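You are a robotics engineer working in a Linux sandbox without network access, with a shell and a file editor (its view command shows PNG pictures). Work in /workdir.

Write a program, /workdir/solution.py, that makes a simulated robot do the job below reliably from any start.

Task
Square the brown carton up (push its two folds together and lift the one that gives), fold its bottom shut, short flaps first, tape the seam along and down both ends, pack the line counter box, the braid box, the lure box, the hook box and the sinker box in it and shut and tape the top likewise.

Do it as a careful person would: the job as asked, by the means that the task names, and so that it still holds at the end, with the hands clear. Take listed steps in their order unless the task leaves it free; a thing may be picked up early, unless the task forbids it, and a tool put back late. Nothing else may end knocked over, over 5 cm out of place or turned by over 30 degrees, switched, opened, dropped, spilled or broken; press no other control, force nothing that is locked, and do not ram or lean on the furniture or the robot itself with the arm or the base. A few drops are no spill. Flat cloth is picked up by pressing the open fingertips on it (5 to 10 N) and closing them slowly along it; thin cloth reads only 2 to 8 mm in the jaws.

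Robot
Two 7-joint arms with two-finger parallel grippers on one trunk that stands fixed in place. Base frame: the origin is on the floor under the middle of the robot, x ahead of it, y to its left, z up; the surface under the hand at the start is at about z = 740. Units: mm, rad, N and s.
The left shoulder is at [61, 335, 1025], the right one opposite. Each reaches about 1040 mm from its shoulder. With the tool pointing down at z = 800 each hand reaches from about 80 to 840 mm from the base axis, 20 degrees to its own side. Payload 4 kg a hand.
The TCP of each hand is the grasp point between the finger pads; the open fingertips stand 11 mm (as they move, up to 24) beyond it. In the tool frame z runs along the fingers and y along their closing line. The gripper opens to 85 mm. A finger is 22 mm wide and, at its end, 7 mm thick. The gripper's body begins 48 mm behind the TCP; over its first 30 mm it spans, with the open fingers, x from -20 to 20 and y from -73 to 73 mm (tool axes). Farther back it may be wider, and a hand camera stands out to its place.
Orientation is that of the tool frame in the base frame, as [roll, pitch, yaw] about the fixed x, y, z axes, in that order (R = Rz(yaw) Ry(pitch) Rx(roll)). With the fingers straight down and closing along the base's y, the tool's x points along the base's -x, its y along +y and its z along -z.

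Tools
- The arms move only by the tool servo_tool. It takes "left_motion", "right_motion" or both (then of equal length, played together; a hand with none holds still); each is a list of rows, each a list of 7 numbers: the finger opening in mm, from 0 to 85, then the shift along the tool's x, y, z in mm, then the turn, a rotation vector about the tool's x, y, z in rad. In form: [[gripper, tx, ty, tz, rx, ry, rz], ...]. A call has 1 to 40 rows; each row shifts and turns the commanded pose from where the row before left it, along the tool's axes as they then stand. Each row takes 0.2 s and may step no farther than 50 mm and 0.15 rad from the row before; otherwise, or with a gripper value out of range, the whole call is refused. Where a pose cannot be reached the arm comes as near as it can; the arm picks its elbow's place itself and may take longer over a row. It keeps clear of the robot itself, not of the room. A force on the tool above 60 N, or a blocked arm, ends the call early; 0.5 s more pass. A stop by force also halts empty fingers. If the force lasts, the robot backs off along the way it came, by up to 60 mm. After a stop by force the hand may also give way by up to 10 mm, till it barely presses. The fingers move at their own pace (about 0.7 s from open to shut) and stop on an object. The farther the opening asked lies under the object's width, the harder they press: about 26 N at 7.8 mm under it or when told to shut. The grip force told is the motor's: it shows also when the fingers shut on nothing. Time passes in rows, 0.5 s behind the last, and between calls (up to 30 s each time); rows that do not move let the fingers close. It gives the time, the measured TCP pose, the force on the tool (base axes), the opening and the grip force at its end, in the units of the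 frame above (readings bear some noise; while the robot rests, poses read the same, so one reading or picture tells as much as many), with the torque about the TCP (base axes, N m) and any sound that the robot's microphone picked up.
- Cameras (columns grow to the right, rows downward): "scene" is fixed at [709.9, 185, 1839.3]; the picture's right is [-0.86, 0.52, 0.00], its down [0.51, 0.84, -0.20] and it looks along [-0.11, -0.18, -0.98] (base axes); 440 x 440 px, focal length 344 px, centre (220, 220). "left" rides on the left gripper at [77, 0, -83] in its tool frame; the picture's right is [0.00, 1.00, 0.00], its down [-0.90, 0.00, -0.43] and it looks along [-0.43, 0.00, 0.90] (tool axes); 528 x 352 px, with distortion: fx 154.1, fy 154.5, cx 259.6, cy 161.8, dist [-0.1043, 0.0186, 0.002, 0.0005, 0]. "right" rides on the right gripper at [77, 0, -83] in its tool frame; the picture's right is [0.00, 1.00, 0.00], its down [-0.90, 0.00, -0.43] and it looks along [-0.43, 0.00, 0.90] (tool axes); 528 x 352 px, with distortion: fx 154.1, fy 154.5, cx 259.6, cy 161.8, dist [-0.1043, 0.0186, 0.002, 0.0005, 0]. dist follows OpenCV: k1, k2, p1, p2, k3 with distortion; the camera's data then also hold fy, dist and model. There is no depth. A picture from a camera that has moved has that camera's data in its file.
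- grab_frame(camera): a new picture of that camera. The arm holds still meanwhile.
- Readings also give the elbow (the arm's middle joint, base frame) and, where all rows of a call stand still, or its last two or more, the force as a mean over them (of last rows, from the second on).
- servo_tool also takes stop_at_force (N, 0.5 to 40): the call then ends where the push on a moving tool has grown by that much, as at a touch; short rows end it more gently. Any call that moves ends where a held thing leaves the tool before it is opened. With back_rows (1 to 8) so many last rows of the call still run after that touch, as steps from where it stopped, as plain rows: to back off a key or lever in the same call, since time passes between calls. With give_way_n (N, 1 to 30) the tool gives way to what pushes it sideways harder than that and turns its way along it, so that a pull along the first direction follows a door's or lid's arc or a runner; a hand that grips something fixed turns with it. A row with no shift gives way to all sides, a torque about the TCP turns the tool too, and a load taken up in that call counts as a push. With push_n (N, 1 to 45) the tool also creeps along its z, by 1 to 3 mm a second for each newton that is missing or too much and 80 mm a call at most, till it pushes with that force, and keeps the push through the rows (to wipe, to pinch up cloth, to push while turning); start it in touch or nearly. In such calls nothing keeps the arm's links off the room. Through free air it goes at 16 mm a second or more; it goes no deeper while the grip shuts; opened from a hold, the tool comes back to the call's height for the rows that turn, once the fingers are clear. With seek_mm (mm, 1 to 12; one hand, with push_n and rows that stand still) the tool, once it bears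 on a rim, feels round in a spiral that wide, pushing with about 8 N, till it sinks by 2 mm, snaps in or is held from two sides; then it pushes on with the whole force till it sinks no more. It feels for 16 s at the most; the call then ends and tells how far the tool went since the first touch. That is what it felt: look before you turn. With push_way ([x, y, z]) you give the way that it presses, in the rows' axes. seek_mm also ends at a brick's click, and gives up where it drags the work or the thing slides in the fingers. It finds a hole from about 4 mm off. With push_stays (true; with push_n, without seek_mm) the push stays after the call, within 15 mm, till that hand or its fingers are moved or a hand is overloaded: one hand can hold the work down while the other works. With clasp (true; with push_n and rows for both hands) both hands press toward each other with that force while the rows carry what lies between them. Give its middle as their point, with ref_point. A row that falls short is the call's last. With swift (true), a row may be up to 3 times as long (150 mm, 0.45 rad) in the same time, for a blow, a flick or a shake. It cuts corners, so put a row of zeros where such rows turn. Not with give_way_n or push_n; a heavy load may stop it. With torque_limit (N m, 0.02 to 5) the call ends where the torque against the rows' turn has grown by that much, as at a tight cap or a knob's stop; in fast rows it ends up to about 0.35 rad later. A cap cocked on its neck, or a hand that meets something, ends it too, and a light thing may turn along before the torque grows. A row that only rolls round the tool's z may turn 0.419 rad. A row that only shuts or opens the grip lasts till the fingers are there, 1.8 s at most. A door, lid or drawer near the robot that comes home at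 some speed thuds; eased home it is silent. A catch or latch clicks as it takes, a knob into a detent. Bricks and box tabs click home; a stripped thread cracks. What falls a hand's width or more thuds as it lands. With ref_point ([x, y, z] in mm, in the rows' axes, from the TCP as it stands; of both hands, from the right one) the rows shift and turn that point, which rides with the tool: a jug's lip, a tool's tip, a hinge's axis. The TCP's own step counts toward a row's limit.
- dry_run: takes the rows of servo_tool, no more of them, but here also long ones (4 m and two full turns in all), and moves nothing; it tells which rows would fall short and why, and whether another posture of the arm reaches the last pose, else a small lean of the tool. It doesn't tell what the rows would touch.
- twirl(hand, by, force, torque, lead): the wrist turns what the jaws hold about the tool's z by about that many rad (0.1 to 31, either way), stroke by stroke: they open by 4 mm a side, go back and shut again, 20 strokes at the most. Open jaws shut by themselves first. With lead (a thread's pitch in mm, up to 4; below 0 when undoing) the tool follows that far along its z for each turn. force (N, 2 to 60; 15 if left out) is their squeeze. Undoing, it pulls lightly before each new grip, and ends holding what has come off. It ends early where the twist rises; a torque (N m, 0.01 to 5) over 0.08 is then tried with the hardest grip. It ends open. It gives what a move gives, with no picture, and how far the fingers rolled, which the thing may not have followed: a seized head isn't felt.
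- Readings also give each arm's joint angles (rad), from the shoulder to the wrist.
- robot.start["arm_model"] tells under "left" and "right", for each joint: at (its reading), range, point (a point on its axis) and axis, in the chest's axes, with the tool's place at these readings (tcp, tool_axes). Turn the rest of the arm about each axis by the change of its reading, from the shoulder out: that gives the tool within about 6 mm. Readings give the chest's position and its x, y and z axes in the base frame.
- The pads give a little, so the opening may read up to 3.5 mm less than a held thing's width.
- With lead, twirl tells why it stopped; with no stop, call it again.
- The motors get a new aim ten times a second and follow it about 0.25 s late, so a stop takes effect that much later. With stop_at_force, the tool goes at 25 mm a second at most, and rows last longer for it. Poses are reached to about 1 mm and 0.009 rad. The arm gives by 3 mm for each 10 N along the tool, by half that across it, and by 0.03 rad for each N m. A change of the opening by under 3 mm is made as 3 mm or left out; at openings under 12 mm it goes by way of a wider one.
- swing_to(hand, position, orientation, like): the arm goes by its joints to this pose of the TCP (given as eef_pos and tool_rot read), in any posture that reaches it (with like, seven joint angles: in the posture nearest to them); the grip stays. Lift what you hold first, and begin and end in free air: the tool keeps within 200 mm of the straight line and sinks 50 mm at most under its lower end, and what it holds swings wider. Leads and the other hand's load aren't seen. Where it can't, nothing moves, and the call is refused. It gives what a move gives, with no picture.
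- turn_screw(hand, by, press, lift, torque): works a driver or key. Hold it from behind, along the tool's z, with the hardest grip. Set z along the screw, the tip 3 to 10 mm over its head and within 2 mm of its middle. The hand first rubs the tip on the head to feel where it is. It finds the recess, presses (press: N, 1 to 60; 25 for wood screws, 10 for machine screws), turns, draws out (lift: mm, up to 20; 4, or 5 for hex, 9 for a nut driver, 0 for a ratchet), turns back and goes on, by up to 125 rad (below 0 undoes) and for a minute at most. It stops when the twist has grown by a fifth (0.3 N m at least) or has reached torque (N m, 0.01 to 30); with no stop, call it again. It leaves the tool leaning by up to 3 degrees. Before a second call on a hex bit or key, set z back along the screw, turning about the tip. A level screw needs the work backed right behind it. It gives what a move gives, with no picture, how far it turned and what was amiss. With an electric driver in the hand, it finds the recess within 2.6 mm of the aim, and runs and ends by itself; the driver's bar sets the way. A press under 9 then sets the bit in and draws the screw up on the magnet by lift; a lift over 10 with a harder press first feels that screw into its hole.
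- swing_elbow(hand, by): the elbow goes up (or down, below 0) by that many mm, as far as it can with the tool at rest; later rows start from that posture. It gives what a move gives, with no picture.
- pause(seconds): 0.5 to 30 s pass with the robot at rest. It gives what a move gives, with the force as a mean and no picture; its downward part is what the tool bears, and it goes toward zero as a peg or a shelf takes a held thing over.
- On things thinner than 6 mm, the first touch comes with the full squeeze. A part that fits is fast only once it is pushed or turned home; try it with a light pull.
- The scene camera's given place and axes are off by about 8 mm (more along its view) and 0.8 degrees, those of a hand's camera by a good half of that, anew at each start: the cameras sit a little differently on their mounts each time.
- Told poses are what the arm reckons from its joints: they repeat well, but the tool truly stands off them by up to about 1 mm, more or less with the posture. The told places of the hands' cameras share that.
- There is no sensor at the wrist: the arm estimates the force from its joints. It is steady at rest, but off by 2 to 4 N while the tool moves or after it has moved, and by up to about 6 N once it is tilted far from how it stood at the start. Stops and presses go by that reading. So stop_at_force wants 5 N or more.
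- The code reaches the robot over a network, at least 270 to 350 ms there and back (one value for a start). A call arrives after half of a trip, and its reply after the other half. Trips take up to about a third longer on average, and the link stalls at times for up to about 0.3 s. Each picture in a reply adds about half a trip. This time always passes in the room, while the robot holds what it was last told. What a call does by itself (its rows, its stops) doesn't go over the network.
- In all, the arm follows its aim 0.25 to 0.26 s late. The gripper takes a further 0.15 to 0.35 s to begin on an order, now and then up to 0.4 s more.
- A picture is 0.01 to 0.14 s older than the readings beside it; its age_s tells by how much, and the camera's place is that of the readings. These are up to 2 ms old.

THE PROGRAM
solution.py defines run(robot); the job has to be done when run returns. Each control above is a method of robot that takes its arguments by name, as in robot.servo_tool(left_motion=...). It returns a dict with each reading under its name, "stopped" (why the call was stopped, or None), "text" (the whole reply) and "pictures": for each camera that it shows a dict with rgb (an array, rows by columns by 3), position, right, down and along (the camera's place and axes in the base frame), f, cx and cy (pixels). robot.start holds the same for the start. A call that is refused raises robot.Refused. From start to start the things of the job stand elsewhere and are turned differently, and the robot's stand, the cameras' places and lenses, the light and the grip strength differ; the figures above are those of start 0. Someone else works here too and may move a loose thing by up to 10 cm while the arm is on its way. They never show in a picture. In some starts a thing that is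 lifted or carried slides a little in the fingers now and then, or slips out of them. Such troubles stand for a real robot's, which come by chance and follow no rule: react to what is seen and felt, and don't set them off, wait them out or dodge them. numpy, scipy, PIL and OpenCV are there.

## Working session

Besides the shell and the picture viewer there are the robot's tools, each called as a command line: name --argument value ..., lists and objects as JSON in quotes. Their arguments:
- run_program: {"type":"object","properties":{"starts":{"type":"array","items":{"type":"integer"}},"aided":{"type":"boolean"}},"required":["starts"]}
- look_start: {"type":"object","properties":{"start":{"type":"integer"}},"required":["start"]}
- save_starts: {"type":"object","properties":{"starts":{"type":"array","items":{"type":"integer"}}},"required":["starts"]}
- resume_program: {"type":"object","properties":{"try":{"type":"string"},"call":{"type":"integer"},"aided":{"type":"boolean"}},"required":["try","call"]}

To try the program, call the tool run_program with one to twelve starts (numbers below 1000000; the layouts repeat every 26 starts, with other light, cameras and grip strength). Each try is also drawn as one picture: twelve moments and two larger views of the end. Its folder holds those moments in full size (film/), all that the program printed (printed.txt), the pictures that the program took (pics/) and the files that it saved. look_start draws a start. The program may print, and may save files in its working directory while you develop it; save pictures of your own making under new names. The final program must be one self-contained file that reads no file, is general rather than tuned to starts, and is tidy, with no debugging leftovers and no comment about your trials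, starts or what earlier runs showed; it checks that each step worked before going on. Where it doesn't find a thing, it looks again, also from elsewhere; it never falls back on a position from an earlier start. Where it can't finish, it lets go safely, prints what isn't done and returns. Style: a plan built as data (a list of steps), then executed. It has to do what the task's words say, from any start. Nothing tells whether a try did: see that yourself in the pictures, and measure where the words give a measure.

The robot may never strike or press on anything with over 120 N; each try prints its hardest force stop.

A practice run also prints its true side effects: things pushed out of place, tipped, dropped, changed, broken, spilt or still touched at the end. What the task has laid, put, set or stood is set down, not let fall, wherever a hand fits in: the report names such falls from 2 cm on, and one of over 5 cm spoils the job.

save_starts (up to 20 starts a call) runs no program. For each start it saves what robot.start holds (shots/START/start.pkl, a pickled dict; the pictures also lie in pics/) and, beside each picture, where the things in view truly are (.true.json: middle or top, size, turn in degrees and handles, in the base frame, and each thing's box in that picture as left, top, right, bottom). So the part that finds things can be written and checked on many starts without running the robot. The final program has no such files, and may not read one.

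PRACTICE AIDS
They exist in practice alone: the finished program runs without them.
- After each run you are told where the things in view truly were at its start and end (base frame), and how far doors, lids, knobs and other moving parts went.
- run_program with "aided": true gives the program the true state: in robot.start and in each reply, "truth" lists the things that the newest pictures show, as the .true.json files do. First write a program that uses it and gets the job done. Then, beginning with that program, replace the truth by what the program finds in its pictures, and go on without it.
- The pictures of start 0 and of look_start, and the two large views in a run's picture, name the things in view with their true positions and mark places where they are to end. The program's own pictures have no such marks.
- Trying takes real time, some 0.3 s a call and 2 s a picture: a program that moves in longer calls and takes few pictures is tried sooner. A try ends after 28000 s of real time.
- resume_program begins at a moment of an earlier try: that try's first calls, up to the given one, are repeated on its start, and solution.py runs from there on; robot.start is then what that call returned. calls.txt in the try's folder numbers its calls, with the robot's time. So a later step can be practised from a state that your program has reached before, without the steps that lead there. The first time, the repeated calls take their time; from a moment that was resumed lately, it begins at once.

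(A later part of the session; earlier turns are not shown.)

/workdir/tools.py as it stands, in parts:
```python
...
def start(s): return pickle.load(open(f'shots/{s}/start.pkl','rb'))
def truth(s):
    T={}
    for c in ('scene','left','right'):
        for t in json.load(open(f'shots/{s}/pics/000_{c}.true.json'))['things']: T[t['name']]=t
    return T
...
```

View /workdir/v/t0.png

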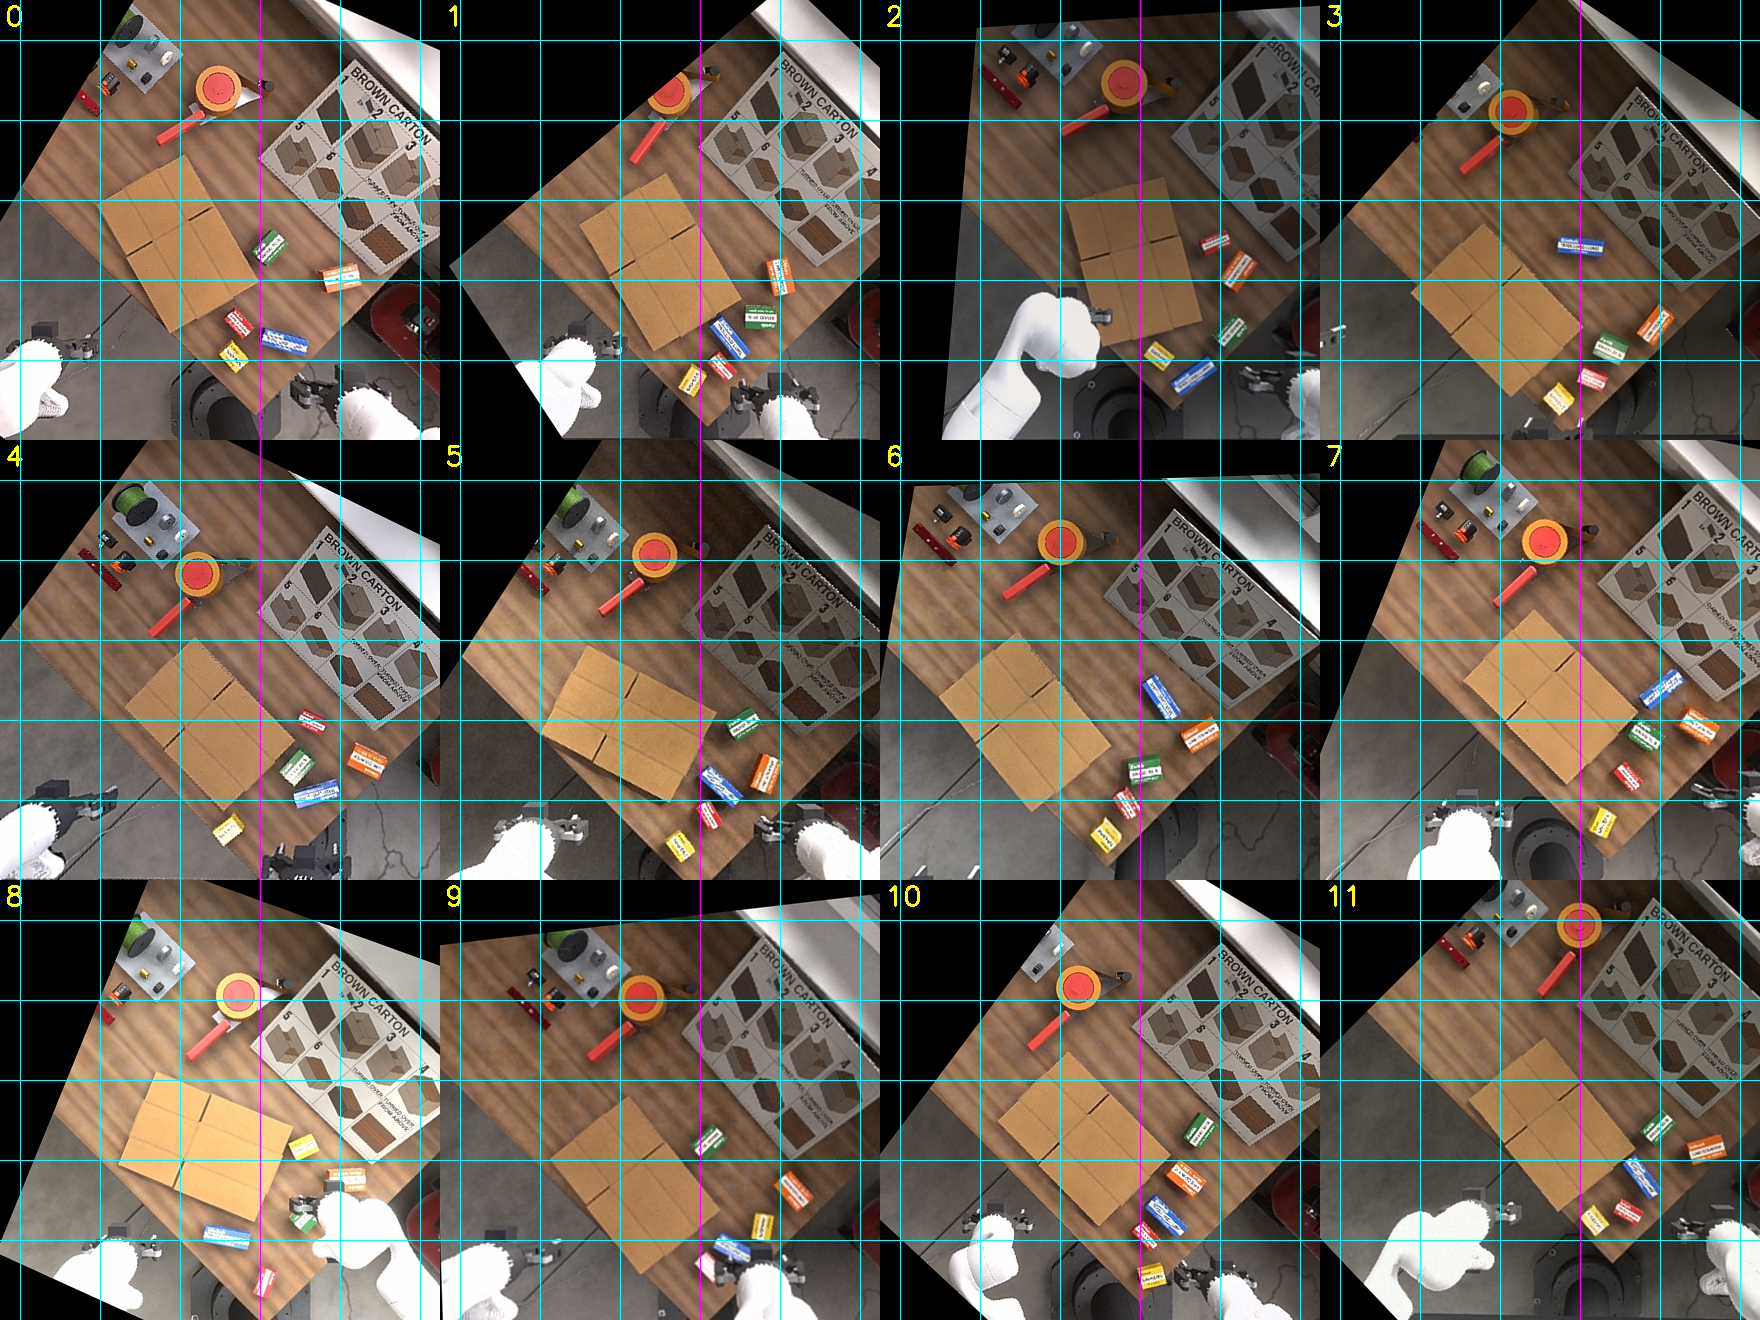

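View /workdir/v/leaf.png

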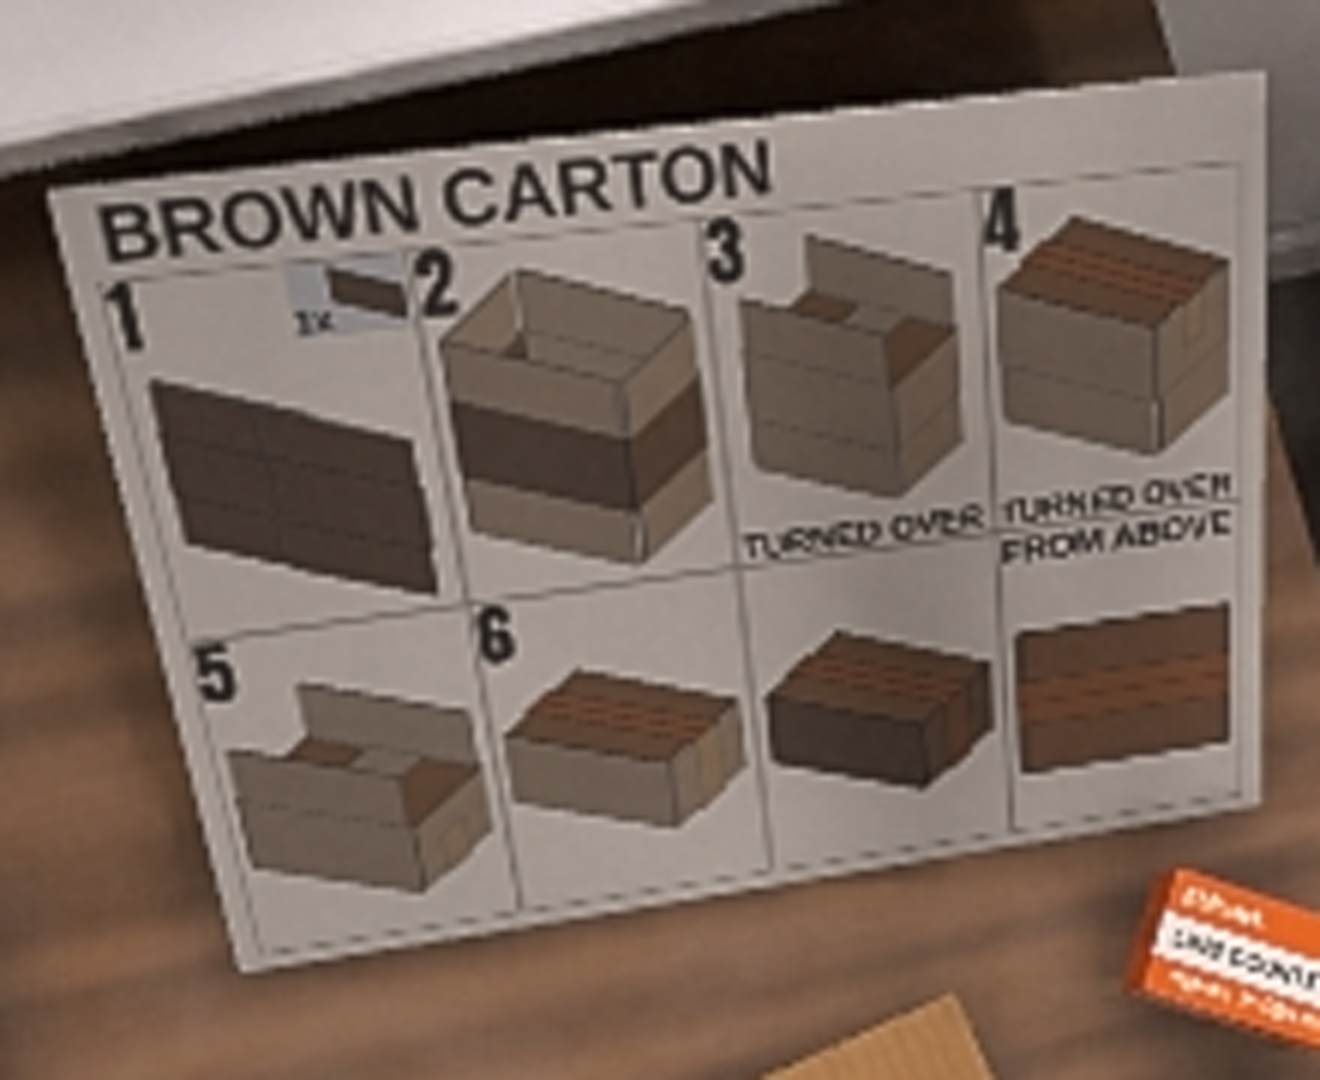

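```bash
cd /workdir
cat > solution.py <<'E'
import numpy as np
from scipy.spatial.transform import Rotation as Ro
def pose(r,h):
    return np.array(r[h+'_eef_pos']),Ro.from_euler('xyz',r[h+'_tool_rot']).as_matrix()
def frame(z,x):
    z=np.array(z,float);z/=np.linalg.norm(z);x=np.array(x,float);x-=z*(x@z);x/=np.linalg.norm(x)
    return np.column_stack([x,np.cross(z,x),z])
def rows(p,R,q,S,g):
    rv=Ro.from_matrix(R.T@S).as_rotvec()
    n=int(max(1,np.ceil(np.linalg.norm(q-p)/40),np.ceil(np.linalg.norm(rv)/0.13)))
    out=[]
    for i in range(n):
        Ri=R@Ro.from_rotvec(rv*i/n).as_matrix()
        out.append([g,*(Ri.T@(q-p)/n),*(rv/n)])
    return [[float(v) for v in r] for r in out]
def run(robot):
    r=robot.start
    print([t['name'] for t in r['truth']['things']] if isinstance(r['truth'],dict) else [t['name'] for t in r['truth']])
    for q,S in (((780,260,950),frame((0.6,-0.1,-0.8),(1,0,0))),((880,230,880),frame((0.75,-0.15,-0.6),(1,0,0))),((900,300,800),frame((0.9,-0.35,-0.25),(0,0,1)))):
        p,R=pose(r,'left')
        rr=rows(p,R,np.array(q,float),S,85)
        d=robot.dry_run(left_motion=rr[:40]); print(d['text'] if isinstance(d,dict) else d)
        r=robot.servo_tool(left_motion=rr[:40])
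        print(r['text']); print(r.keys()); print(r['pictures'].keys())
        r=robot.grab_frame(camera='left'); print(r.keys())
        print(r.get('truth'))
        r=robot.pause(seconds=0.5)
E
```

```text
(no output)
```

run_program --starts '[4]' --aided true

```text
start 4: the program ran to its end; ended at 12 s after 12 calls; force stops 0; side effects: none; picture: runs/004_start4/film.png
truly, at the start (base frame, mm): line counter box middle [513.0, -251.0, 760.0], turned 64.0 degrees; brown carton inside top [619.0, 230.0, 818.0], turned -135.0 degrees; braid box middle [497.0, -80.0, 758.0], turned -42.0 degrees; lure box middle [428.0, -128.0, 754.0], turned 106.0 degrees; hook box middle [606.0, -115.0, 752.0], turned -115.0 degrees; sinker box middle [336.0, 93.0, 754.0], turned 129.0 degrees; brown carton left bottom flap middle [615.0, 283.0, 748.0], turned to 0.0 degrees (shut 90.0, open 0.0); brown carton front bottom flap middle [588.0, 261.0, 742.0], turned to 0.0 degrees (shut 90.0, open 0.0); brown carton back bottom flap middle [482.0, 155.0, 751.0], turned to 0.0 degrees (shut 90.0, open 0.0); brown carton left wall middle [675.0, 223.0, 748.0], turned to 2.0 degrees (shut 90.0, open 0.0); brown carton back wall middle [545.0, 92.0, 751.0], turned to 178.0 degrees (shut 90.0, open 0.0); brown carton left top flap middle [735.0, 163.0, 748.0], turned to 0.0 degrees (shut 90.0, open 0.0); brown carton front top flap middle [713.0, 135.0, 742.0], turned to 0.0 degrees (shut 90.0, open 0.0); brown carton back top flap middle [607.0, 29.0, 751.0], turned to 0.0 degrees (shut 90.0, open 0.0)
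truly, at the end (base frame, mm): line counter box middle [513.0, -251.0, 760.0], turned 64.0 degrees; brown carton inside top [619.0, 230.0, 818.0], turned -135.0 degrees; braid box middle [497.0, -80.0, 758.0], turned -42.0 degrees; lure box middle [428.0, -128.0, 754.0], turned 106.0 degrees; hook box middle [606.0, -115.0, 752.0], turned -115.0 degrees; sinker box middle [336.0, 93.0, 754.0], turned 129.0 degrees; brown carton left bottom flap middle [615.0, 283.0, 748.0], turned to 0.0 degrees (shut 90.0, open 0.0); brown carton front bottom flap middle [588.0, 261.0, 742.0], turned to 0.0 degrees (shut 90.0, open 0.0); brown carton left wall middle [675.0, 223.0, 748.0], turned to 2.0 degrees (shut 90.0, open 0.0); brown carton back bottom flap middle [482.0, 155.0, 751.0], turned to 0.0 degrees (shut 90.0, open 0.0); brown carton left top flap middle [735.0, 163.0, 748.0], turned to 0.0 degrees (shut 90.0, open 0.0); brown carton front top flap middle [713.0, 135.0, 742.0], turned to 0.0 degrees (shut 90.0, open 0.0); brown carton back wall middle [545.0, 92.0, 751.0], turned to 178.0 degrees (shut 90.0, open 0.0); brown carton back top flap middle [607.0, 29.0, 751.0], turned to 0.0 degrees (shut 90.0, open 0.0); red tape gun middle [937.0, 182.0, 769.0], turned -47.0 degrees
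truly, parts that move: brown carton left bottom flap turns from 90 (shut) to 0 (open) degrees: 0 at the start, 0 to 0 on the way, 0 at the end; brown carton front bottom flap turns from 90 (shut) to 0 (open) degrees: 0 at the start, 0 to 0 on the way, 0 at the end; brown carton back bottom flap turns from 90 (shut) to 0 (open) degrees: 0 at the start, 0 to 0 on the way, 0 at the end; brown carton left wall turns from 90 (shut) to 0 (open) degrees: 2 at the start, 2 to 2 on the way, 2 at the end; brown carton back wall turns from 90 (shut) to 0 (open) degrees: 178 at the start, 178 to 178 on the way, 178 at the end; brown carton left top flap turns from 90 (shut) to 0 (open) degrees: 0 at the start, 0 to 0 on the way, 0 at the end; brown carton front top flap turns from 90 (shut) to 0 (open) degrees: 0 at the start, 0 to 0 on the way, 0 at the end; brown carton back top flap turns from 90 (shut) to 0 (open) degrees: 0 at the start, 0 to 0 on the way, 0 at the end
[208.0, 138.0], 'yaw': -135.0}, {'name': 'braid box', 'centre': [497.0, -80.0, 758.0], 'size': [75.0, 52.0, 36.0], 'yaw': -42.0, 'tilt': 0, 'foot_top_z': [740.0, 776.0]}, {'name': 'lure box', 'centre': [428.0, -128.0, 754.0], 'size': [110.0, 38.0, 28.0], 'yaw': 106.0, 'tilt': 0, 'foot_top_z': [740.0, 768.0]}, {'name': 'hook box', 'centre': [606.0, -115.0, 752.0], 'size': [66.0, 38.0, 24.0], 'yaw': -115.0, 'tilt': 0, 'foot_top_z': [740.0, 764.0]}, {'name': 'sinker box', 'centre': [336.0, 93.0, 754.0], 'size': [60.0, 44.0, 28.0], 'yaw': 129.0, 'tilt': 0, 'foot_top_z': [740.0, 768.0]}, {'name': 'brown carton left bottom flap', 'centre': [615.0, 283.0, 748.0], 'handles': [[577.0, 287.0, 749.0]], 'moves': 'turns', 'axis': [-0.71, -0.71, 0.03], 'pivot': [642.0, 256.0, 748.0], 'now': 0.0, 'shut_open': [90.0, 0.0]}, {'name':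 'brown carton front bottom flap', 'centre': [588.0, 261.0, 742.0], 'handles': [[592.0, 307.0, 742.0]], 'moves': 'turns', 'axis': [0.71, 0.71, 0.0], 'pivot': [615.0, 234.0, 742.0], 'now': 0.0, 'shut_open': [90.0, 0.0]}, {'name': 'brown carton left wall', 'centre': [675.0, 223.0, 748.0], 'moves': 'turns', 'axis': [-0.71, 0.71, 0.0], 'pivot': [622.0, 170.0, 749.0], 'now': 2.0, 'shut_open': [90.0, 0.0]}, {'name': 'brown carton back bottom flap', 'centre': [482.0, 155.0, 751.0], 'handles': [[435.0, 151.0, 751.0]], 'moves': 'turns', 'axis': [-0.71, -0.71, 0.0], 'pivot': [509.0, 128.0, 751.0], 'now': 0.0, 'shut_open': [90.0, 0.0]}, {'name': 'brown carton left top flap', 'centre': [735.0, 163.0, 748.0], 'handles': [[756.0, 142.0, 748.0]], 'moves': 'turns', 'axis': [0.71, 0.71, -0.03], 'pivot': [708.0, 190.0, 748.0], 'now': 0.0, 'shut_open': [90.0, 0.0]}, {'name': 'brown carton front top flap', 'centre': [713.0, 135.0, 742.0], 'handles': [[734.0, 114.0, 742.0]], 'moves': 'turns', 'axis': [-0.71, -0.71, 0.0], 'pivot': [686.0, 162.0, 742.0], 'now': 0.0, 'shut_open': [90.0, 0.0]}, {'name': 'brown carton back wall', 'centre': [545.0, 92.0, 751.0], 'moves': 'turns', 'axis': [-0.71, 0.71, 0.0], 'pivot': [467.0, 14.0, 749.0], 'now': 178.0, 'shut_open': [90.0, 0.0]}, {'name': 'brown carton back top flap', 'centre': [607.0, 29.0, 751.0], 'handles': [[628.0, 8.0, 751.0]], 'moves': 'turns', 'axis': [0.71, 0.71, 0.0], 'pivot': [580.0, 56.0, 751.0], 'now': 0.0, 'shut_open': [90.0, 0.0]}, {'name': 'red tape gun', 'centre': [937.0, 182.0, 769.0], 'size': [307.0, 125.0, 58.0], 'yaw': -47.0, 'tilt': 0, 'foot_top_z': [740.0, 798.0], 'handles': [[861.0, 239.0, 769.0]]}]
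```

```bash
cd /workdir; ls runs/004_start4 runs/004_start4/*/; cat runs/004_start4/calls.txt; cut -c1-400 runs/004_start4/printed.txt | head -70
```

```text
runs/004_start4:
calls.txt
film
film.png
pics
printed.txt
solution.py

runs/004_start4/film/:
00_0s.png
01_0s.png
02_5s.png
03_5s.png
04_5s.png
05_5s.png
06_11s.png
07_11s.png
08_11s.png
09_11s.png
10_12s.png
11_12s.png

runs/004_start4/pics/:
000_left.json
000_left.png
000_right.json
000_right.png
000_scene.json
000_scene.png
003_left.json
003_left.png
008_left.json
008_left.png
012_left.json
012_left.png
1 0.2 s dry_run
2 3.0 s servo_tool
3 3.4 s grab_frame
4 4.9 s pause
5 5.2 s dry_run
6 6.3 s servo_tool
7 6.6 s grab_frame
8 8.1 s pause
9 8.4 s dry_run
10 9.5 s servo_tool
11 9.9 s grab_frame
12 11.4 s pause
['line counter box', 'brown carton inside', 'braid box', 'lure box', 'hook box', 'sinker box', 'brown carton left bottom flap', 'brown carton front bottom flap', 'brown carton back bottom flap', 'brown carton left wall', 'brown carton back wall', 'brown carton left top flap', 'brown carton front top flap', 'brown carton back top flap']
left hand would fall short: row 8, 9, 10, 11, 12, 13, 14, 15, 16, 17, 18, 19, 20, 21, 22, 23, 24 (row 8: joint 6, 7 at its end (1 is at the shoulder); short by 6.0 mm and 0.07 rad; another posture of the arm reaches the last pose)
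time_s: 3.0
left_eef_pos: [603.3, 284.9, 993.3]
left_tool_rot: [2.855, -0.079, 2.224]
left_force: [-0.7, 0.9, 1.0]
left_moment: [-0.33, -0.14, -0.09]
left_grip_width: 85.1
left_gripper_force: 0.0
left_joint angles: [-0.358, 1.204, -1.854, 1.37, 1.545, 2.021, 3.065]
left_elbow: [420.8, 479.9, 1181.3]
left hand out of reach, approached as far as the arm can: row 8 (row 8: joint 6, 7 at its end (1 is at the shoulder); short by 6.0 mm and 0.07 rad)
right_eef_pos: [442.3, -126.8, 1065.4]
right_tool_rot: [3.141, 0.002, 3.142]
right_force: [-0.8, -1.6, 0.3]
right_moment: [0.22, -0.19, 0.02]
right_grip_width: 85.1
right_gripper_force: 0.2
right_joint angles: [0.016, 0.374, -0.695, 1.424, 0.239, 1.428, 2.431]
right_elbow: [210.0, -335.0, 1417.9]
left joints allow a turn about the tool's z of: [0.0, -6.283]
chest position: [0.1, -0.1, 1024.7]
chest axes: [[1.0, 0.0, 0.0], [0.0, 1.0, 0.0], [0.0, 0.0, 1.0]]
dict_keys(['stopped', 'text', 'time_s', 'left_eef_pos', 'left_tool_rot', 'left_force', 'left_moment', 'left_grip_width', 'left_gripper_force', 'left_joint angles', 'left_elbow', 'left hand out of reach, approached as far as the arm can', 'right_eef_pos', 'right_tool_rot', 'right_force', 'right_moment', 'right_grip_width', 'right_gripper_force', 'right_joint angles', 'right_elbow', "left joints all
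dict_keys([])
dict_keys(['stopped', 'text', 'taken', 'truth', 'pictures'])
[{'name': 'line counter box', 'centre': [513.0, -251.0, 760.0], 'size': [85.0, 52.0, 40.0], 'yaw': 64.0, 'tilt': 0, 'foot_top_z': [740.0, 780.0]}, {'name': 'brown carton inside', 'top': [619.0, 230.0, 818.0], 'size': [208.0, 138.0], 'yaw': -135.0}, {'name': 'braid box', 'centre': [497.0, -80.0, 758.0], 'size': [75.0, 52.0, 36.0], 'yaw': -42.0, 'tilt': 0, 'foot_top_z': [740.0, 776.0]}, {'name': 'lu
left hand would fall short: row 1, 2, 3, 4, 5, 6, 7, 8, 9, 10, 11, 12, 13, 14, 15, 16 (row 1: joint 6, 7 at its end (1 is at the shoulder); short by 19.0 mm and 0.122 rad; another posture of the arm reaches the last pose)
time_s: 6.3
left_eef_pos: [603.9, 285.6, 994.0]
left_tool_rot: [2.854, -0.077, 2.225]
left_force: [-0.8, 1.0, 1.6]
left_moment: [-0.17, -0.22, -0.04]
left_grip_width: 85.1
left_gripper_force: 0.0
left_joint angles: [-0.356, 1.216, -1.873, 1.368, 1.562, 2.039, 3.065]
left_elbow: [423.1, 478.9, 1176.0]
left hand out of reach, approached as far as the arm can: row 1 (row 1: joint 6, 7 at its end (1 is at the shoulder); short by 19.0 mm and 0.122 rad)
right_eef_pos: [442.3, -126.8, 1065.3]
right_tool_rot: [3.141, 0.002, 3.142]
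right_force: [-0.7, -1.5, 0.4]
right_moment: [0.22, -0.19, 0.02]
right_grip_width: 85.1
right_gripper_force: 0.0
right_joint angles: [0.016, 0.374, -0.695, 1.424, 0.239, 1.428, 2.431]
right_elbow: [210.0, -335.0, 1417.9]
left joints allow a turn about the tool's z of: [0.0, -6.109]
chest position: [0.1, -0.1, 1024.7]
chest axes: [[1.0, 0.0, 0.0], [0.0, 1.0, 0.0], [0.0, 0.0, 1.0]]
dict_keys(['stopped', 'text', 'time_s', 'left_eef_pos', 'left_tool_rot', 'left_force', 'left_moment', 'left_grip_width', 'left_gripper_force', 'left_joint angles', 'left_elbow', 'left hand out of reach, approached as far as the arm can', 'right_eef_pos', 'right_tool_rot', 'right_force', 'right_moment', 'right_grip_width', 'right_gripper_force', 'right_joint angles', 'right_elbow', "left joints all
dict_keys([])
dict_keys(['stopped', 'text', 'taken', 'truth', 'pictures'])
[{'name': 'line counter box', 'centre': [513.0, -251.0, 760.0], 'size': [85.0, 52.0, 40.0], 'yaw': 64.0, 'tilt': 0, 'foot_top_z': [740.0, 780.0]}, {'name': 'brown carton inside', 'top': [619.0, 230.0, 818.0], 'size': [208.0, 138.0], 'yaw': -135.0}, {'name': 'braid box', 'centre': [497.0, -80.0, 758.0], 'size': [75.0, 52.0, 36.0], 'yaw': -42.0, 'tilt': 0, 'foot_top_z': [740.0, 776.0]}, {'name': 'lu
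left hand would fall short: row 1, 2, 3, 4, 5, 6, 7, 8, 9, 10, 11, 12, 13, 14, 15, 16, 17, 18, 19, 20 (row 1: joint 6, 7 at its end (1 is at the shoulder); short by 17.0 mm and 0.122 rad; another posture of the arm reaches the last pose)
time_s: 9.5
left_eef_pos: [604.0, 286.6, 992.8]
left_tool_rot: [2.847, -0.082, 2.225]
left_force: [-0.4, 0.6, 3.1]
left_moment: [-0.2, -0.02, 0.04]
left_grip_width: 85.1
left_gripper_force: 0.1
left_joint angles: [-0.354, 1.216, -1.868, 1.375, 1.566, 2.039, 3.063]
left_elbow: [423.1, 479.0, 1176.9]
left hand out of reach, approached as far as the arm can: row 1 (row 1: joint 6, 7 at its end (1 is at the shoulder); short by 17.0 mm and 0.122 rad)
right_eef_pos: [442.3, -126.8, 1065.3]
right_tool_rot: [3.141, 0.0, 3.142]
right_force: [-0.7, -1.6, 0.2]
right_moment: [0.23, -0.18, 0.02]
right_grip_width: 85.1
right_gripper_force: 0.0
```

View /workdir/runs/004_start4/film.png

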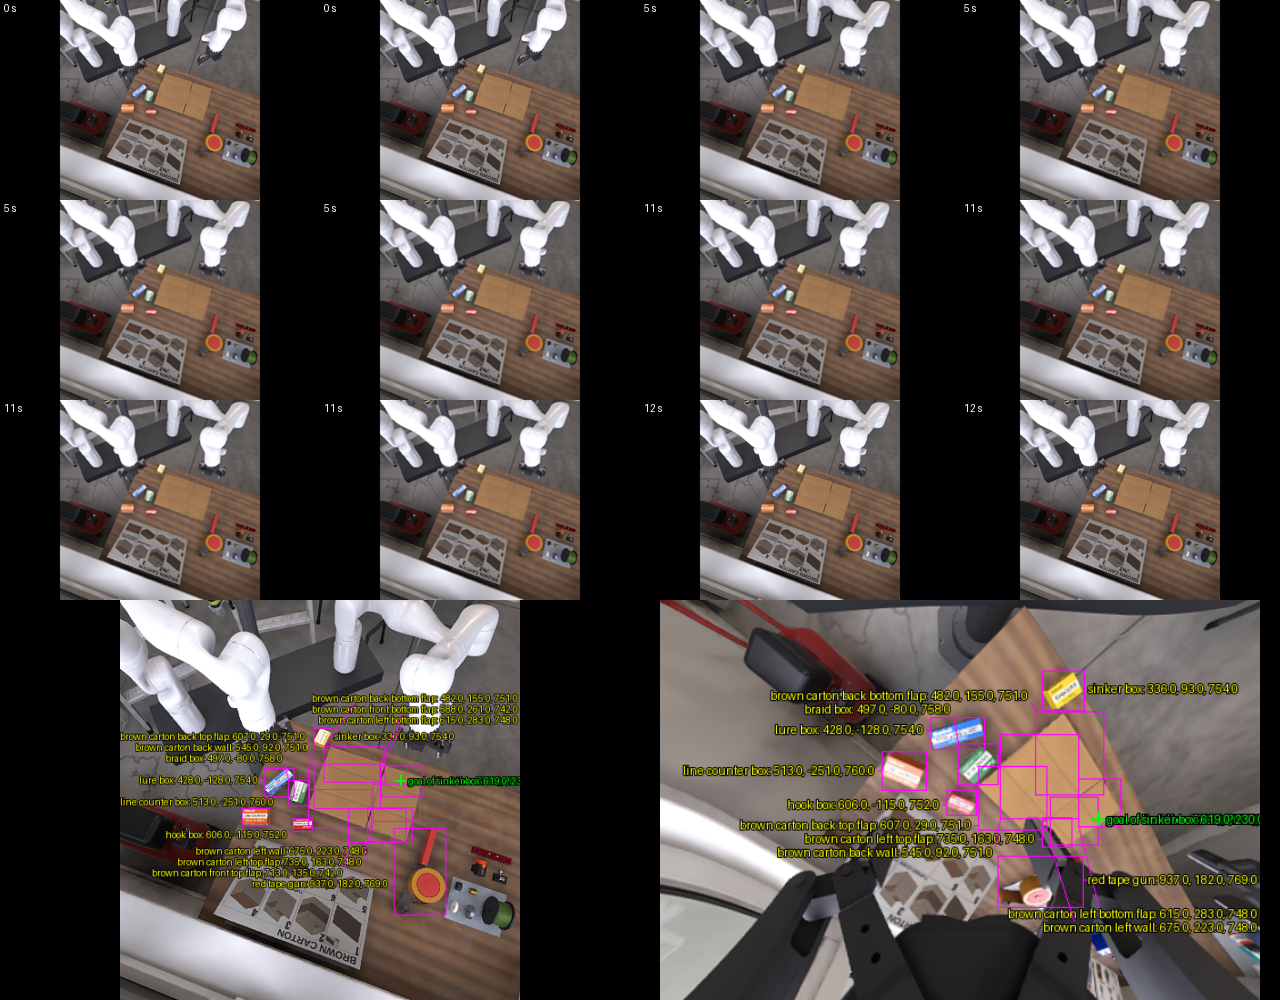

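```bash
cd /workdir; python3 -c "
from tools import *
from scipy.spatial.transform import Rotation as Ro
np.set_printoptions(precision=2,suppress=True)
for s in (0,1,7):
  d=start(s)
  for h in ('left','right'):
    m=d['arm_model'][h]
    P=np.array(m['point']);A=np.array(m['axis']);q=np.array(m['at'])
    # bring to zero
    tcp=np.array(m['tcp']);T=np.array(m['tool_axes']).T
    P=P.copy();A=A.copy()
    for i in range(7):
        R=Ro.from_rotvec(-q[i]*A[i]/np.linalg.norm(A[i])).as_matrix()
        for j in range(i+1,7):
            P[j]=P[i]+R@(P[j]-P[i]);A[j]=R@A[j]
        tcp=P[i]+R@(tcp-P[i]);T=R@T
    print(s,h,P.tolist() and P.round(1).tolist(),A.round(2).tolist(),tcp,T.round(2).tolist())
"

```

```text
0 left [[60.0, 330.0, -128.4], [60.0, 335.3, -0.0], [60.0, 341.7, 210.4], [60.0, 335.4, 420.8], [60.0, 329.0, 629.3], [60.0, 328.8, 735.2], [60.0, 328.6, 902.7]] [[0.0, 0.0, -1.0], [0.0, 1.0, 0.0], [0.0, -0.0, 1.0], [-0.0, 1.0, 0.0], [0.0, -0.0, 1.0], [0.0, 1.0, 0.0], [0.0, -0.0, 1.0]] [  60.09  328.66 1044.67] [[-1.0, -0.0, 0.0], [-0.0, -1.0, -0.0], [0.0, -0.0, 1.0]]
0 right [[60.0, -330.0, -128.4], [60.0, -335.4, 0.0], [60.0, -341.7, 210.4], [60.1, -335.4, 420.8], [60.1, -329.0, 629.2], [60.1, -328.8, 735.1], [60.1, -328.7, 902.6]] [[0.0, 0.0, 1.0], [-0.0, 1.0, 0.0], [-0.0, 0.0, -1.0], [-0.0, 1.0, -0.0], [-0.0, -0.0, -1.0], [-0.0, 1.0, -0.0], [-0.0, 0.0, -1.0]] [  60.01 -328.68 1044.58] [[-1.0, 0.0, 0.0], [-0.0, -1.0, -0.0], [0.0, -0.0, 1.0]]
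1 left [[60.0, 330.0, -128.4], [60.0, 335.4, 0.0], [60.0, 341.7, 210.4], [60.0, 335.4, 420.7], [59.9, 329.0, 629.1], [59.9, 328.8, 735.1], [59.9, 328.6, 902.6]] [[0.0, 0.0, -1.0], [-0.0, 1.0, 0.0], [-0.0, -0.0, 1.0], [-0.0, 1.0, 0.0], [-0.0, -0.0, 1.0], [0.0, 1.0, 0.0], [0.0, 0.0, 1.0]] [  59.87  328.56 1044.56] [[-1.0, -0.0, 0.0], [0.0, -1.0, 0.0], [0.0, 0.0, 1.0]]
1 right [[60.0, -330.0, -128.4], [60.0, -335.4, 0.0], [60.0, -341.8, 210.4], [60.0, -335.3, 420.8], [60.0, -329.0, 629.1], [59.9, -328.8, 735.1], [59.8, -328.6, 902.6]] [[0.0, 0.0, 1.0], [0.0, 1.0, 0.0], [0.0, 0.0, -1.0], [0.0, 1.0, -0.0], [0.0, -0.0, -1.0], [0.0, 1.0, -0.0], [0.0, -0.0, -1.0]] [  59.73 -328.6  1044.58] [[-1.0, -0.0, -0.0], [0.0, -1.0, 0.0], [-0.0, 0.0, 1.0]]
7 left [[60.0, 330.0, -128.4], [60.0, 335.3, 0.0], [60.0, 341.8, 210.4], [60.0, 335.3, 420.8], [60.0, 328.9, 629.2], [60.0, 328.8, 735.0], [60.0, 328.6, 902.4]] [[0.0, 0.0, -1.0], [0.0, 1.0, 0.0], [0.0, 0.0, 1.0], [0.0, 1.0, 0.0], [-0.0, -0.0, 1.0], [0.0, 1.0, 0.0], [0.0, -0.0, 1.0]] [  60.07  328.6  1044.54] [[-1.0, 0.0, 0.0], [-0.0, -1.0, -0.0], [0.0, -0.0, 1.0]]
7 right [[60.0, -330.0, -128.4], [60.0, -335.3, 0.0], [60.0, -341.7, 210.4], [60.1, -335.3, 420.7], [60.1, -329.0, 629.1], [60.1, -328.8, 735.0], [60.1, -328.6, 902.5]] [[0.0, 0.0, 1.0], [-0.0, 1.0, 0.0], [-0.0, 0.0, -1.0], [-0.0, 1.0, -0.0], [-0.0, -0.0, -1.0], [-0.0, 1.0, 0.0], [-0.0, 0.0, -1.0]] [  60.11 -328.68 1044.54] [[-1.0, -0.0, 0.0], [0.0, -1.0, -0.0], [0.0, -0.0, 1.0]]
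```

```bash
mkdir -p /workdir/dev; cd /workdir; cat > dev/core.py <<'E'
import numpy as np
import cv2
from scipy.spatial.transform import Rotation as Ro
np.set_printoptions(precision=2, suppress=True, linewidth=160)
X, Y, Z = np.eye(3)
def vec(*a): return np.array(a, float)
def unit(v):
    v = np.asarray(v, float); return v / np.linalg.norm(v)
def rot(axis, deg):
    return Ro.from_rotvec(unit(axis) * np.radians(deg)).as_matrix()
def rotvec(R): return cv2.Rodrigues(R)[0].ravel()
def expm(v): return cv2.Rodrigues(np.asarray(v, float))[0]
def frame(z, x=None, y=None):
    z = unit(z)
    if x is None: x = np.cross(y, z)
    x = unit(np.asarray(x, float) - z * (np.asarray(x, float) @ z))
    return np.column_stack([x, np.cross(z, x), z])
def T(p, R=np.eye(3)):
    M = np.eye(4); M[:3, :3] = R; M[:3, 3] = p; return M
def inv(M): return T(-M[:3, :3].T @ M[:3, 3], M[:3, :3].T)
def ap(M, p): return np.asarray(p, float) @ M[:3, :3].T + M[:3, 3]
def shifted(M, d): return T(M[:3, 3] + d, M[:3, :3])
def between(A, B, s):
    return T(A[:3, 3] + s * (B[:3, 3] - A[:3, 3]), A[:3, :3] @ expm(s * rotvec(A[:3, :3].T @ B[:3, :3])))
def gap(A, B):
    return np.linalg.norm(B[:3, 3] - A[:3, 3]), np.linalg.norm(rotvec(A[:3, :3].T @ B[:3, :3]))

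class Kin:
    def __init__(self, start, hand):
        m = start['arm_model'][hand]
        C = T(start['chest position'], np.array(start['chest axes']).T)
        self.at = np.array(m['at']); self.lo, self.hi = np.array(m['range']).T
        self.P = ap(C, m['point'])
        self.A = np.array([C[:3, :3] @ unit(a) for a in m['axis']])
        u, _, vt = np.linalg.svd(np.array(m['tool_axes']).T)
        self.tool = C @ T(m['tcp'], u @ vt)
    def fk(self, q):
        R, t = np.eye(3), np.zeros(3); P, A = np.empty((7, 3)), np.empty((7, 3))
        for i in range(7):
            P[i] = R @ self.P[i] + t; A[i] = R @ self.A[i]
            R = R @ expm(self.A[i] * (q[i] - self.at[i])); t = P[i] - R @ self.P[i]
        return T(t, R) @ self.tool, P, A
    def ik(self, M, q, n=40, margin=0.03, null=0.0):
        q = np.array(q, float)
        for k in range(n):
            F, P, A = self.fk(q)
            e = np.r_[(M[:3, 3] - F[:3, 3]) / 300, rotvec(M[:3, :3] @ F[:3, :3].T)]
            if np.linalg.norm(e) < 1e-3 and (not null or k > 8): break
            J = np.vstack([np.cross(A, F[:3, 3] - P).T / 300, A.T])
            for _ in range(2):
                Jp = J.T @ np.linalg.inv(J @ J.T + 1e-3 * np.eye(6)); d = Jp @ e
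                if null:
                    u = (q - (self.lo + self.hi) / 2) / ((self.hi - self.lo) / 2); u[3] = 0
                    g = -null * u ** 5; d += g - Jp @ (J @ g)
                stuck = ((q + d > self.hi - margin) & (q >= self.hi - margin - 1e-6)) | ((q + d < self.lo + margin) & (q <= self.lo + margin + 1e-6))
                if not stuck.any(): break
                J = J * ~stuck
            q = np.clip(q + d * min(1, 0.4 / (np.abs(d).max() + 1e-9)), self.lo + margin, self.hi - margin)
        return q, np.linalg.norm(e) * 300
    def postures(self, M, n=24, seed=0):
        rng = np.random.default_rng(seed); out = []
        for _ in range(n):
            q0 = rng.uniform(self.lo, self.hi) * [0.4, 1, 0.45, 1, 0.8, 0.8, 0.8]; q0[1] = rng.uniform(0.3, 1.3); q0[3] = 1.2
            q, e = self.ik(M, q0, 60, null=0.1)
            if e < 2 and q[1] > -0.3: out.append(q)
        return out
    def room(self, q):
        d = np.minimum(q - self.lo, self.hi - q); return d.min()
E
cat > dev/mot0.py <<'E'
class Bot:
    def __init__(self, robot):
        self.robot = robot; self.kin = {h: Kin(robot.start, h) for h in ('left', 'right')} if 'arm_model' in robot.start else {h: Kin(START0, h) for h in ('left', 'right')}
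        self.r = robot.start if 'left_eef_pos' in robot.start else robot.pause(seconds=0.5)
        self.cmd = {h: self.pose(h) for h in self.kin}
        self.grip = {h: (85 if self.r[h + '_grip_width'] > 80 else self.r[h + '_grip_width'] if self.r[h+'_gripper_force']<5 else 0) for h in self.kin}
    def pose(self, h): return T(self.r[h + '_eef_pos'], Ro.from_euler('xyz', self.r[h + '_tool_rot']).as_matrix())
    def q(self, h): return np.array(self.r[h + '_joint angles'])
    def force(self, h): return np.array(self.r[h + '_force'])
    def swing(self, h, M, like=None):
        if like is None:
            c = self.kin[h].postures(M)
            if not c: print('NO POSTURE', M[:3, 3]); return False
            like = max(c, key=lambda q: min(self.kin[h].room(q), 0.5) + self.kin[h].fk(q)[1][3][2] / 500)
        try:
            self.r = self.robot.swing_to(hand=h, position=M[:3, 3].tolist(), orientation=Ro.from_matrix(M[:3, :3]).as_euler('xyz').tolist(), like=[float(v) for v in like])
        except self.robot.Refused as e:
            print('REFUSED', e); return False
        self.cmd[h] = M.copy(); print('swing', h, np.array(like), self.q(h), gap(M, self.pose(h))); return True
    def go(self, left=None, right=None, v=30, w=0.12, gl=None, gr=None, hold=0, tag='', **kw):
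        way = {h: (p if isinstance(p, list) else [p]) for h, p in (('left', left), ('right', right)) if p is not None}
        for h, g in (('left', gl), ('right', gr)):
            if g is not None:
                self.grip[h] = g; way.setdefault(h, [self.cmd[h]] * max([len(p) for p in way.values()] + [1]))
        rows = {h: [] for h in way}; cur = {h: self.cmd[h] for h in way}
        for k in range(len(next(iter(way.values())))):
            n = int(max(1, *[np.ceil(max(g[0] / v, g[1] / w) - 1e-6) for g in [gap(cur[h], way[h][k]) for h in way]]))
            for h in way:
                prev = cur[h]
                for i in range(n):
                    nxt = between(cur[h], way[h][k], (i + 1) / n); D = inv(prev) @ nxt; prev = nxt
                    rows[h].append([float(x) for x in (self.grip[h], *D[:3, 3], *rotvec(D[:3, :3]))])
                cur[h] = way[h][k]
        for h in way: rows[h] += [[float(self.grip[h]), 0, 0, 0, 0, 0, 0]] * hold
        n = len(next(iter(rows.values()))); short = False
        for i in range(0, n, 40):
            self.r = self.robot.servo_tool(**{h + '_motion': rows[h][i:i + 40] for h in way}, **kw)
            short = [k + ': ' + str(self.r[k]) for k in self.r if 'reach' in k]
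            if self.r['stopped'] or short: break
        for h in way:
            self.cmd[h] = self.pose(h) if self.r['stopped'] or short or 'push_n' in kw or 'give_way_n' in kw else cur[h]
        if tag or short or self.r['stopped']:
            print(tag, 't', self.r['time_s'], self.r['stopped'] or '', short or '', *[f"{h[0]}: p {self.pose(h)[:3,3].round(0)} e {(self.pose(h)[:3,3]-cur[h][:3,3]).round(1)} F {self.force(h)} g {self.r[h+'_grip_width']}" for h in way], [self.r[k] for k in self.r if 'sound' in k or 'hear' in k] or '')
        return not (self.r['stopped'] or short)
    def pic(self, c):
        self.last = self.robot.grab_frame(camera=c); return self.last['pictures'][c]
    def truth(self, c='scene'):
        self.pic(c); return {t['name'].replace('brown carton ', ''): t for t in self.last['truth']}
E
cat > build.sh <<'E'
#!/bin/bash
# usage: build.sh exp.py
cd /workdir
{ cat dev/core.py; python3 - <<'P'
import pickle
d=pickle.load(open('/workdir/shots/0/start.pkl','rb'))
print('START0 =',{k:d[k] for k in ('arm_model','chest position','chest axes')})
P
cat dev/mot0.py "$@"; } > solution.py
python3 -m py_compile solution.py
E
chmod +x build.sh
cat > dev/e1.py <<'E'
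def run(robot):
    b=Bot(robot)
    g=vec(937,182,769); a=np.radians(-47); u=vec(np.cos(a),np.sin(a),0); n=np.cross(Z,u)
    def look(c,at,up):
        al=unit(at-c); Rc=frame(al,x=up)   # tool-like frame with z=along, x=up
        R=Rc@rot(Y,25.5)
        M=T(c-R@vec(77,0,-83),R)
        print('tcp',M[:3,3],R[:,2])
        return M
    for c,at,up in ((vec(790,230,960),g+60*u+vec(0,0,-30),Z),(vec(830,180,900),g+100*u,Z),(vec(820,100,880),g+100*u,Z)):
        M=look(c,at,up)
        print(len(b.kin['left'].postures(M)))
        if b.swing('left',M): b.pic('left')
    print([t for t in b.last['truth'] if 'tape' in t['name']])
E
./build.sh dev/e1.py; python3 -c "
import solution as S,time
from solution import *
k=Kin(START0,'left')
t=time.time()
g=vec(937,182,769); a=np.radians(-47); u=vec(np.cos(a),np.sin(a),0)
for c,at,up in ((vec(790,230,960),g+60*u+vec(0,0,-30),Z),(vec(830,180,900),g+100*u,Z),(vec(820,100,880),g+100*u,Z)):
    R=frame(unit(at-c),x=up)@rot(Y,25.5); M=T(c-R@vec(77,0,-83),R); print(M[:3,3],R[:,2],R@vec(-.43,0,.9),unit(at-c),k.postures(M)[:2])
print(time.time()-t)
"
```

```text
[834.7  208.14 858.31] [ 0.84 -0.41 -0.36] [ 0.62 -0.3  -0.72] [ 0.62 -0.3  -0.73] [array([-0.64,  1.71, -1.54,  1.57,  2.62,  0.58, -1.01]), array([ 0.18,  1.04,  0.32,  1.61,  0.66, -0.9 , -0.57])]
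[894.49 153.82 810.7 ] [ 0.91 -0.37 -0.16] [ 0.76 -0.31 -0.57] [ 0.76 -0.31 -0.57] [array([ 0.15,  1.3 ,  0.08,  1.35,  0.32, -0.96, -0.23]), array([-0.02,  1.32, -0.23,  1.34,  0.39, -0.88,  0.03])]
[895.29 103.6  795.52] [ 0.99  0.05 -0.09] [ 0.85  0.04 -0.51] [ 0.86  0.04 -0.51] [array([ 0.07,  1.59, -0.81,  1.16,  3.  ,  1.19, -2.28]), array([ 0.31,  1.43, -0.24,  1.17, -0.46, -1.08,  0.45])]
0.1893613338470459
```

```bash
cd /workdir; cat > dev/e1.py <<'E'
def run(robot):
    b=Bot(robot)
    b.swing('left',T((600,300,1000),frame((0.5,0,-.8),x=Z)))
    for p,z in (((900,200,860),(0.75,-0.25,-0.6)),((960,130,840),(0.8,-0.25,-0.45)),((880,60,830),(0.85,0.0,-0.5)),((900,60,775),(0.98,-0.05,-0.15))):
        M=T(p,frame(z,x=Z))
        if p[1]==60 and p[2]==775: pass
        b.go(left=M,tag='look',hold=2); b.pic('left')
    print([t for t in b.last['truth'] if 'tape' in t['name']])
    b.go(left=T((800,100,900),frame((0.85,0,-.5),x=Z)))
E
./build.sh dev/e1.py
```

```text
(no output)
```

run_program --starts '[4]' --aided true

```text
start 4: the program ran to its end; ended at 22 s after 10 calls; force stops 0; side effects: none; picture: runs/005_start4/film.png
truly, at the start (base frame, mm): line counter box middle [513.0, -251.0, 760.0], turned 64.0 degrees; brown carton inside top [619.0, 230.0, 818.0], turned -135.0 degrees; braid box middle [497.0, -80.0, 758.0], turned -42.0 degrees; lure box middle [428.0, -128.0, 754.0], turned 106.0 degrees; hook box middle [606.0, -115.0, 752.0], turned -115.0 degrees; sinker box middle [336.0, 93.0, 754.0], turned 129.0 degrees; brown carton left bottom flap middle [615.0, 283.0, 748.0], turned to 0.0 degrees (shut 90.0, open 0.0); brown carton front bottom flap middle [588.0, 261.0, 742.0], turned to 0.0 degrees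 (shut 90.0, open 0.0); brown carton back bottom flap middle [482.0, 155.0, 751.0], turned to 0.0 degrees (shut 90.0, open 0.0); brown carton left wall middle [675.0, 223.0, 748.0], turned to 2.0 degrees (shut 90.0, open 0.0); brown carton back wall middle [545.0, 92.0, 751.0], turned to 178.0 degrees (shut 90.0, open 0.0); brown carton left top flap middle [735.0, 163.0, 748.0], turned to 0.0 degrees (shut 90.0, open 0.0); brown carton front top flap middle [713.0, 135.0, 742.0], turned to 0.0 degrees (shut 90.0, open 0.0); brown carton back top flap middle [607.0, 29.0, 751.0], turned to 0.0 degrees (shut 90.0, open 0.0)
truly, at the end (base frame, mm): line counter box middle [513.0, -251.0, 760.0], turned 64.0 degrees; brown carton inside top [619.0, 230.0, 818.0], turned -135.0 degrees; braid box middle [497.0, -80.0, 758.0], turned -42.0 degrees; lure box middle [428.0, -128.0, 754.0], turned 106.0 degrees; hook box middle [606.0, -115.0, 752.0], turned -115.0 degrees; sinker box middle [336.0, 93.0, 754.0], turned 129.0 degrees; brown carton left top flap middle [735.0, 163.0, 748.0], turned to 0.0 degrees (shut 90.0, open 0.0); brown carton front top flap middle [713.0, 135.0, 742.0], turned to 0.0 degrees (shut 90.0, open 0.0); red tape gun middle [937.0, 182.0, 769.0], turned -47.0 degrees; brown carton left wall middle [675.0, 223.0, 748.0], turned to 2.0 degrees (shut 90.0, open 0.0); brown carton back top flap middle [607.0, 29.0, 751.0], turned to 0.0 degrees (shut 90.0, open 0.0); brown carton back wall middle [545.0, 92.0, 751.0], turned to 178.0 degrees (shut 90.0, open 0.0); brown carton left bottom flap middle [615.0, 283.0, 748.0], turned to 0.0 degrees (shut 90.0, open 0.0); axle collar middle [1020.0, 262.0, 759.0], turned -45.0 degrees; felt washer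 middle [1068.0, 214.0, 764.0], turned -45.0 degrees; carton leaflet middle [834.0, -226.0, 825.0], turned -135.0 degrees
truly, parts that move: brown carton left bottom flap turns from 90 (shut) to 0 (open) degrees: 0 at the start, 0 to 0 on the way, 0 at the end; brown carton front bottom flap turns from 90 (shut) to 0 (open) degrees: 0 at the start, 0 to 0 on the way, 0 at the end; brown carton back bottom flap turns from 90 (shut) to 0 (open) degrees: 0 at the start, 0 to 0 on the way, 0 at the end; brown carton left wall turns from 90 (shut) to 0 (open) degrees: 2 at the start, 2 to 2 on the way, 2 at the end; brown carton back wall turns from 90 (shut) to 0 (open) degrees: 178 at the start, 178 to 178 on the way, 178 at the end; brown carton left top flap turns from 90 (shut) to 0 (open) degrees: 0 at the start, 0 to 0 on the way, 0 at the end; brown carton front top flap turns from 90 (shut) to 0 (open) degrees: 0 at the start, 0 to 0 on the way, 0 at the end; brown carton back top flap turns from 90 (shut) to 0 (open) degrees: 0 at the start, 0 to 0 on the way, 0 at the end
swing left [ 0.11  0.27  0.04  1.87  0.06  0.45 -0.12] [ 0.09  0.27  0.02  1.86  0.07  0.46 -0.13] (np.float64(0.67082039324992), np.float64(0.004015584111618586))
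look t 11.8   l: p [900. 200. 860.] e [0.3 0.4 0.2] F [2.2 0.4 2.4] g 85.1 
look t 14.3   l: p [960. 130. 840.] e [0.1 0.1 0.1] F [ 2.2 -0.2  1.6] g 85.1 
look t 16.9   l: p [880.  60. 830.] e [ 0.  -0.2  0.3] F [0.4 1.1 2.6] g 85.1 
look t 19.5   l: p [900.  59. 780.] e [ 0.3 -0.8  4.5] F [-0.4 -0.8  6.8] g 85.1 
[{'name': 'red tape gun', 'centre': [937.0, 182.0, 769.0], 'size': [307.0, 125.0, 58.0], 'yaw': -47.0, 'tilt': 0, 'foot_top_z': [740.0, 798.0], 'handles': [[861.0, 239.0, 769.0]]}]
```

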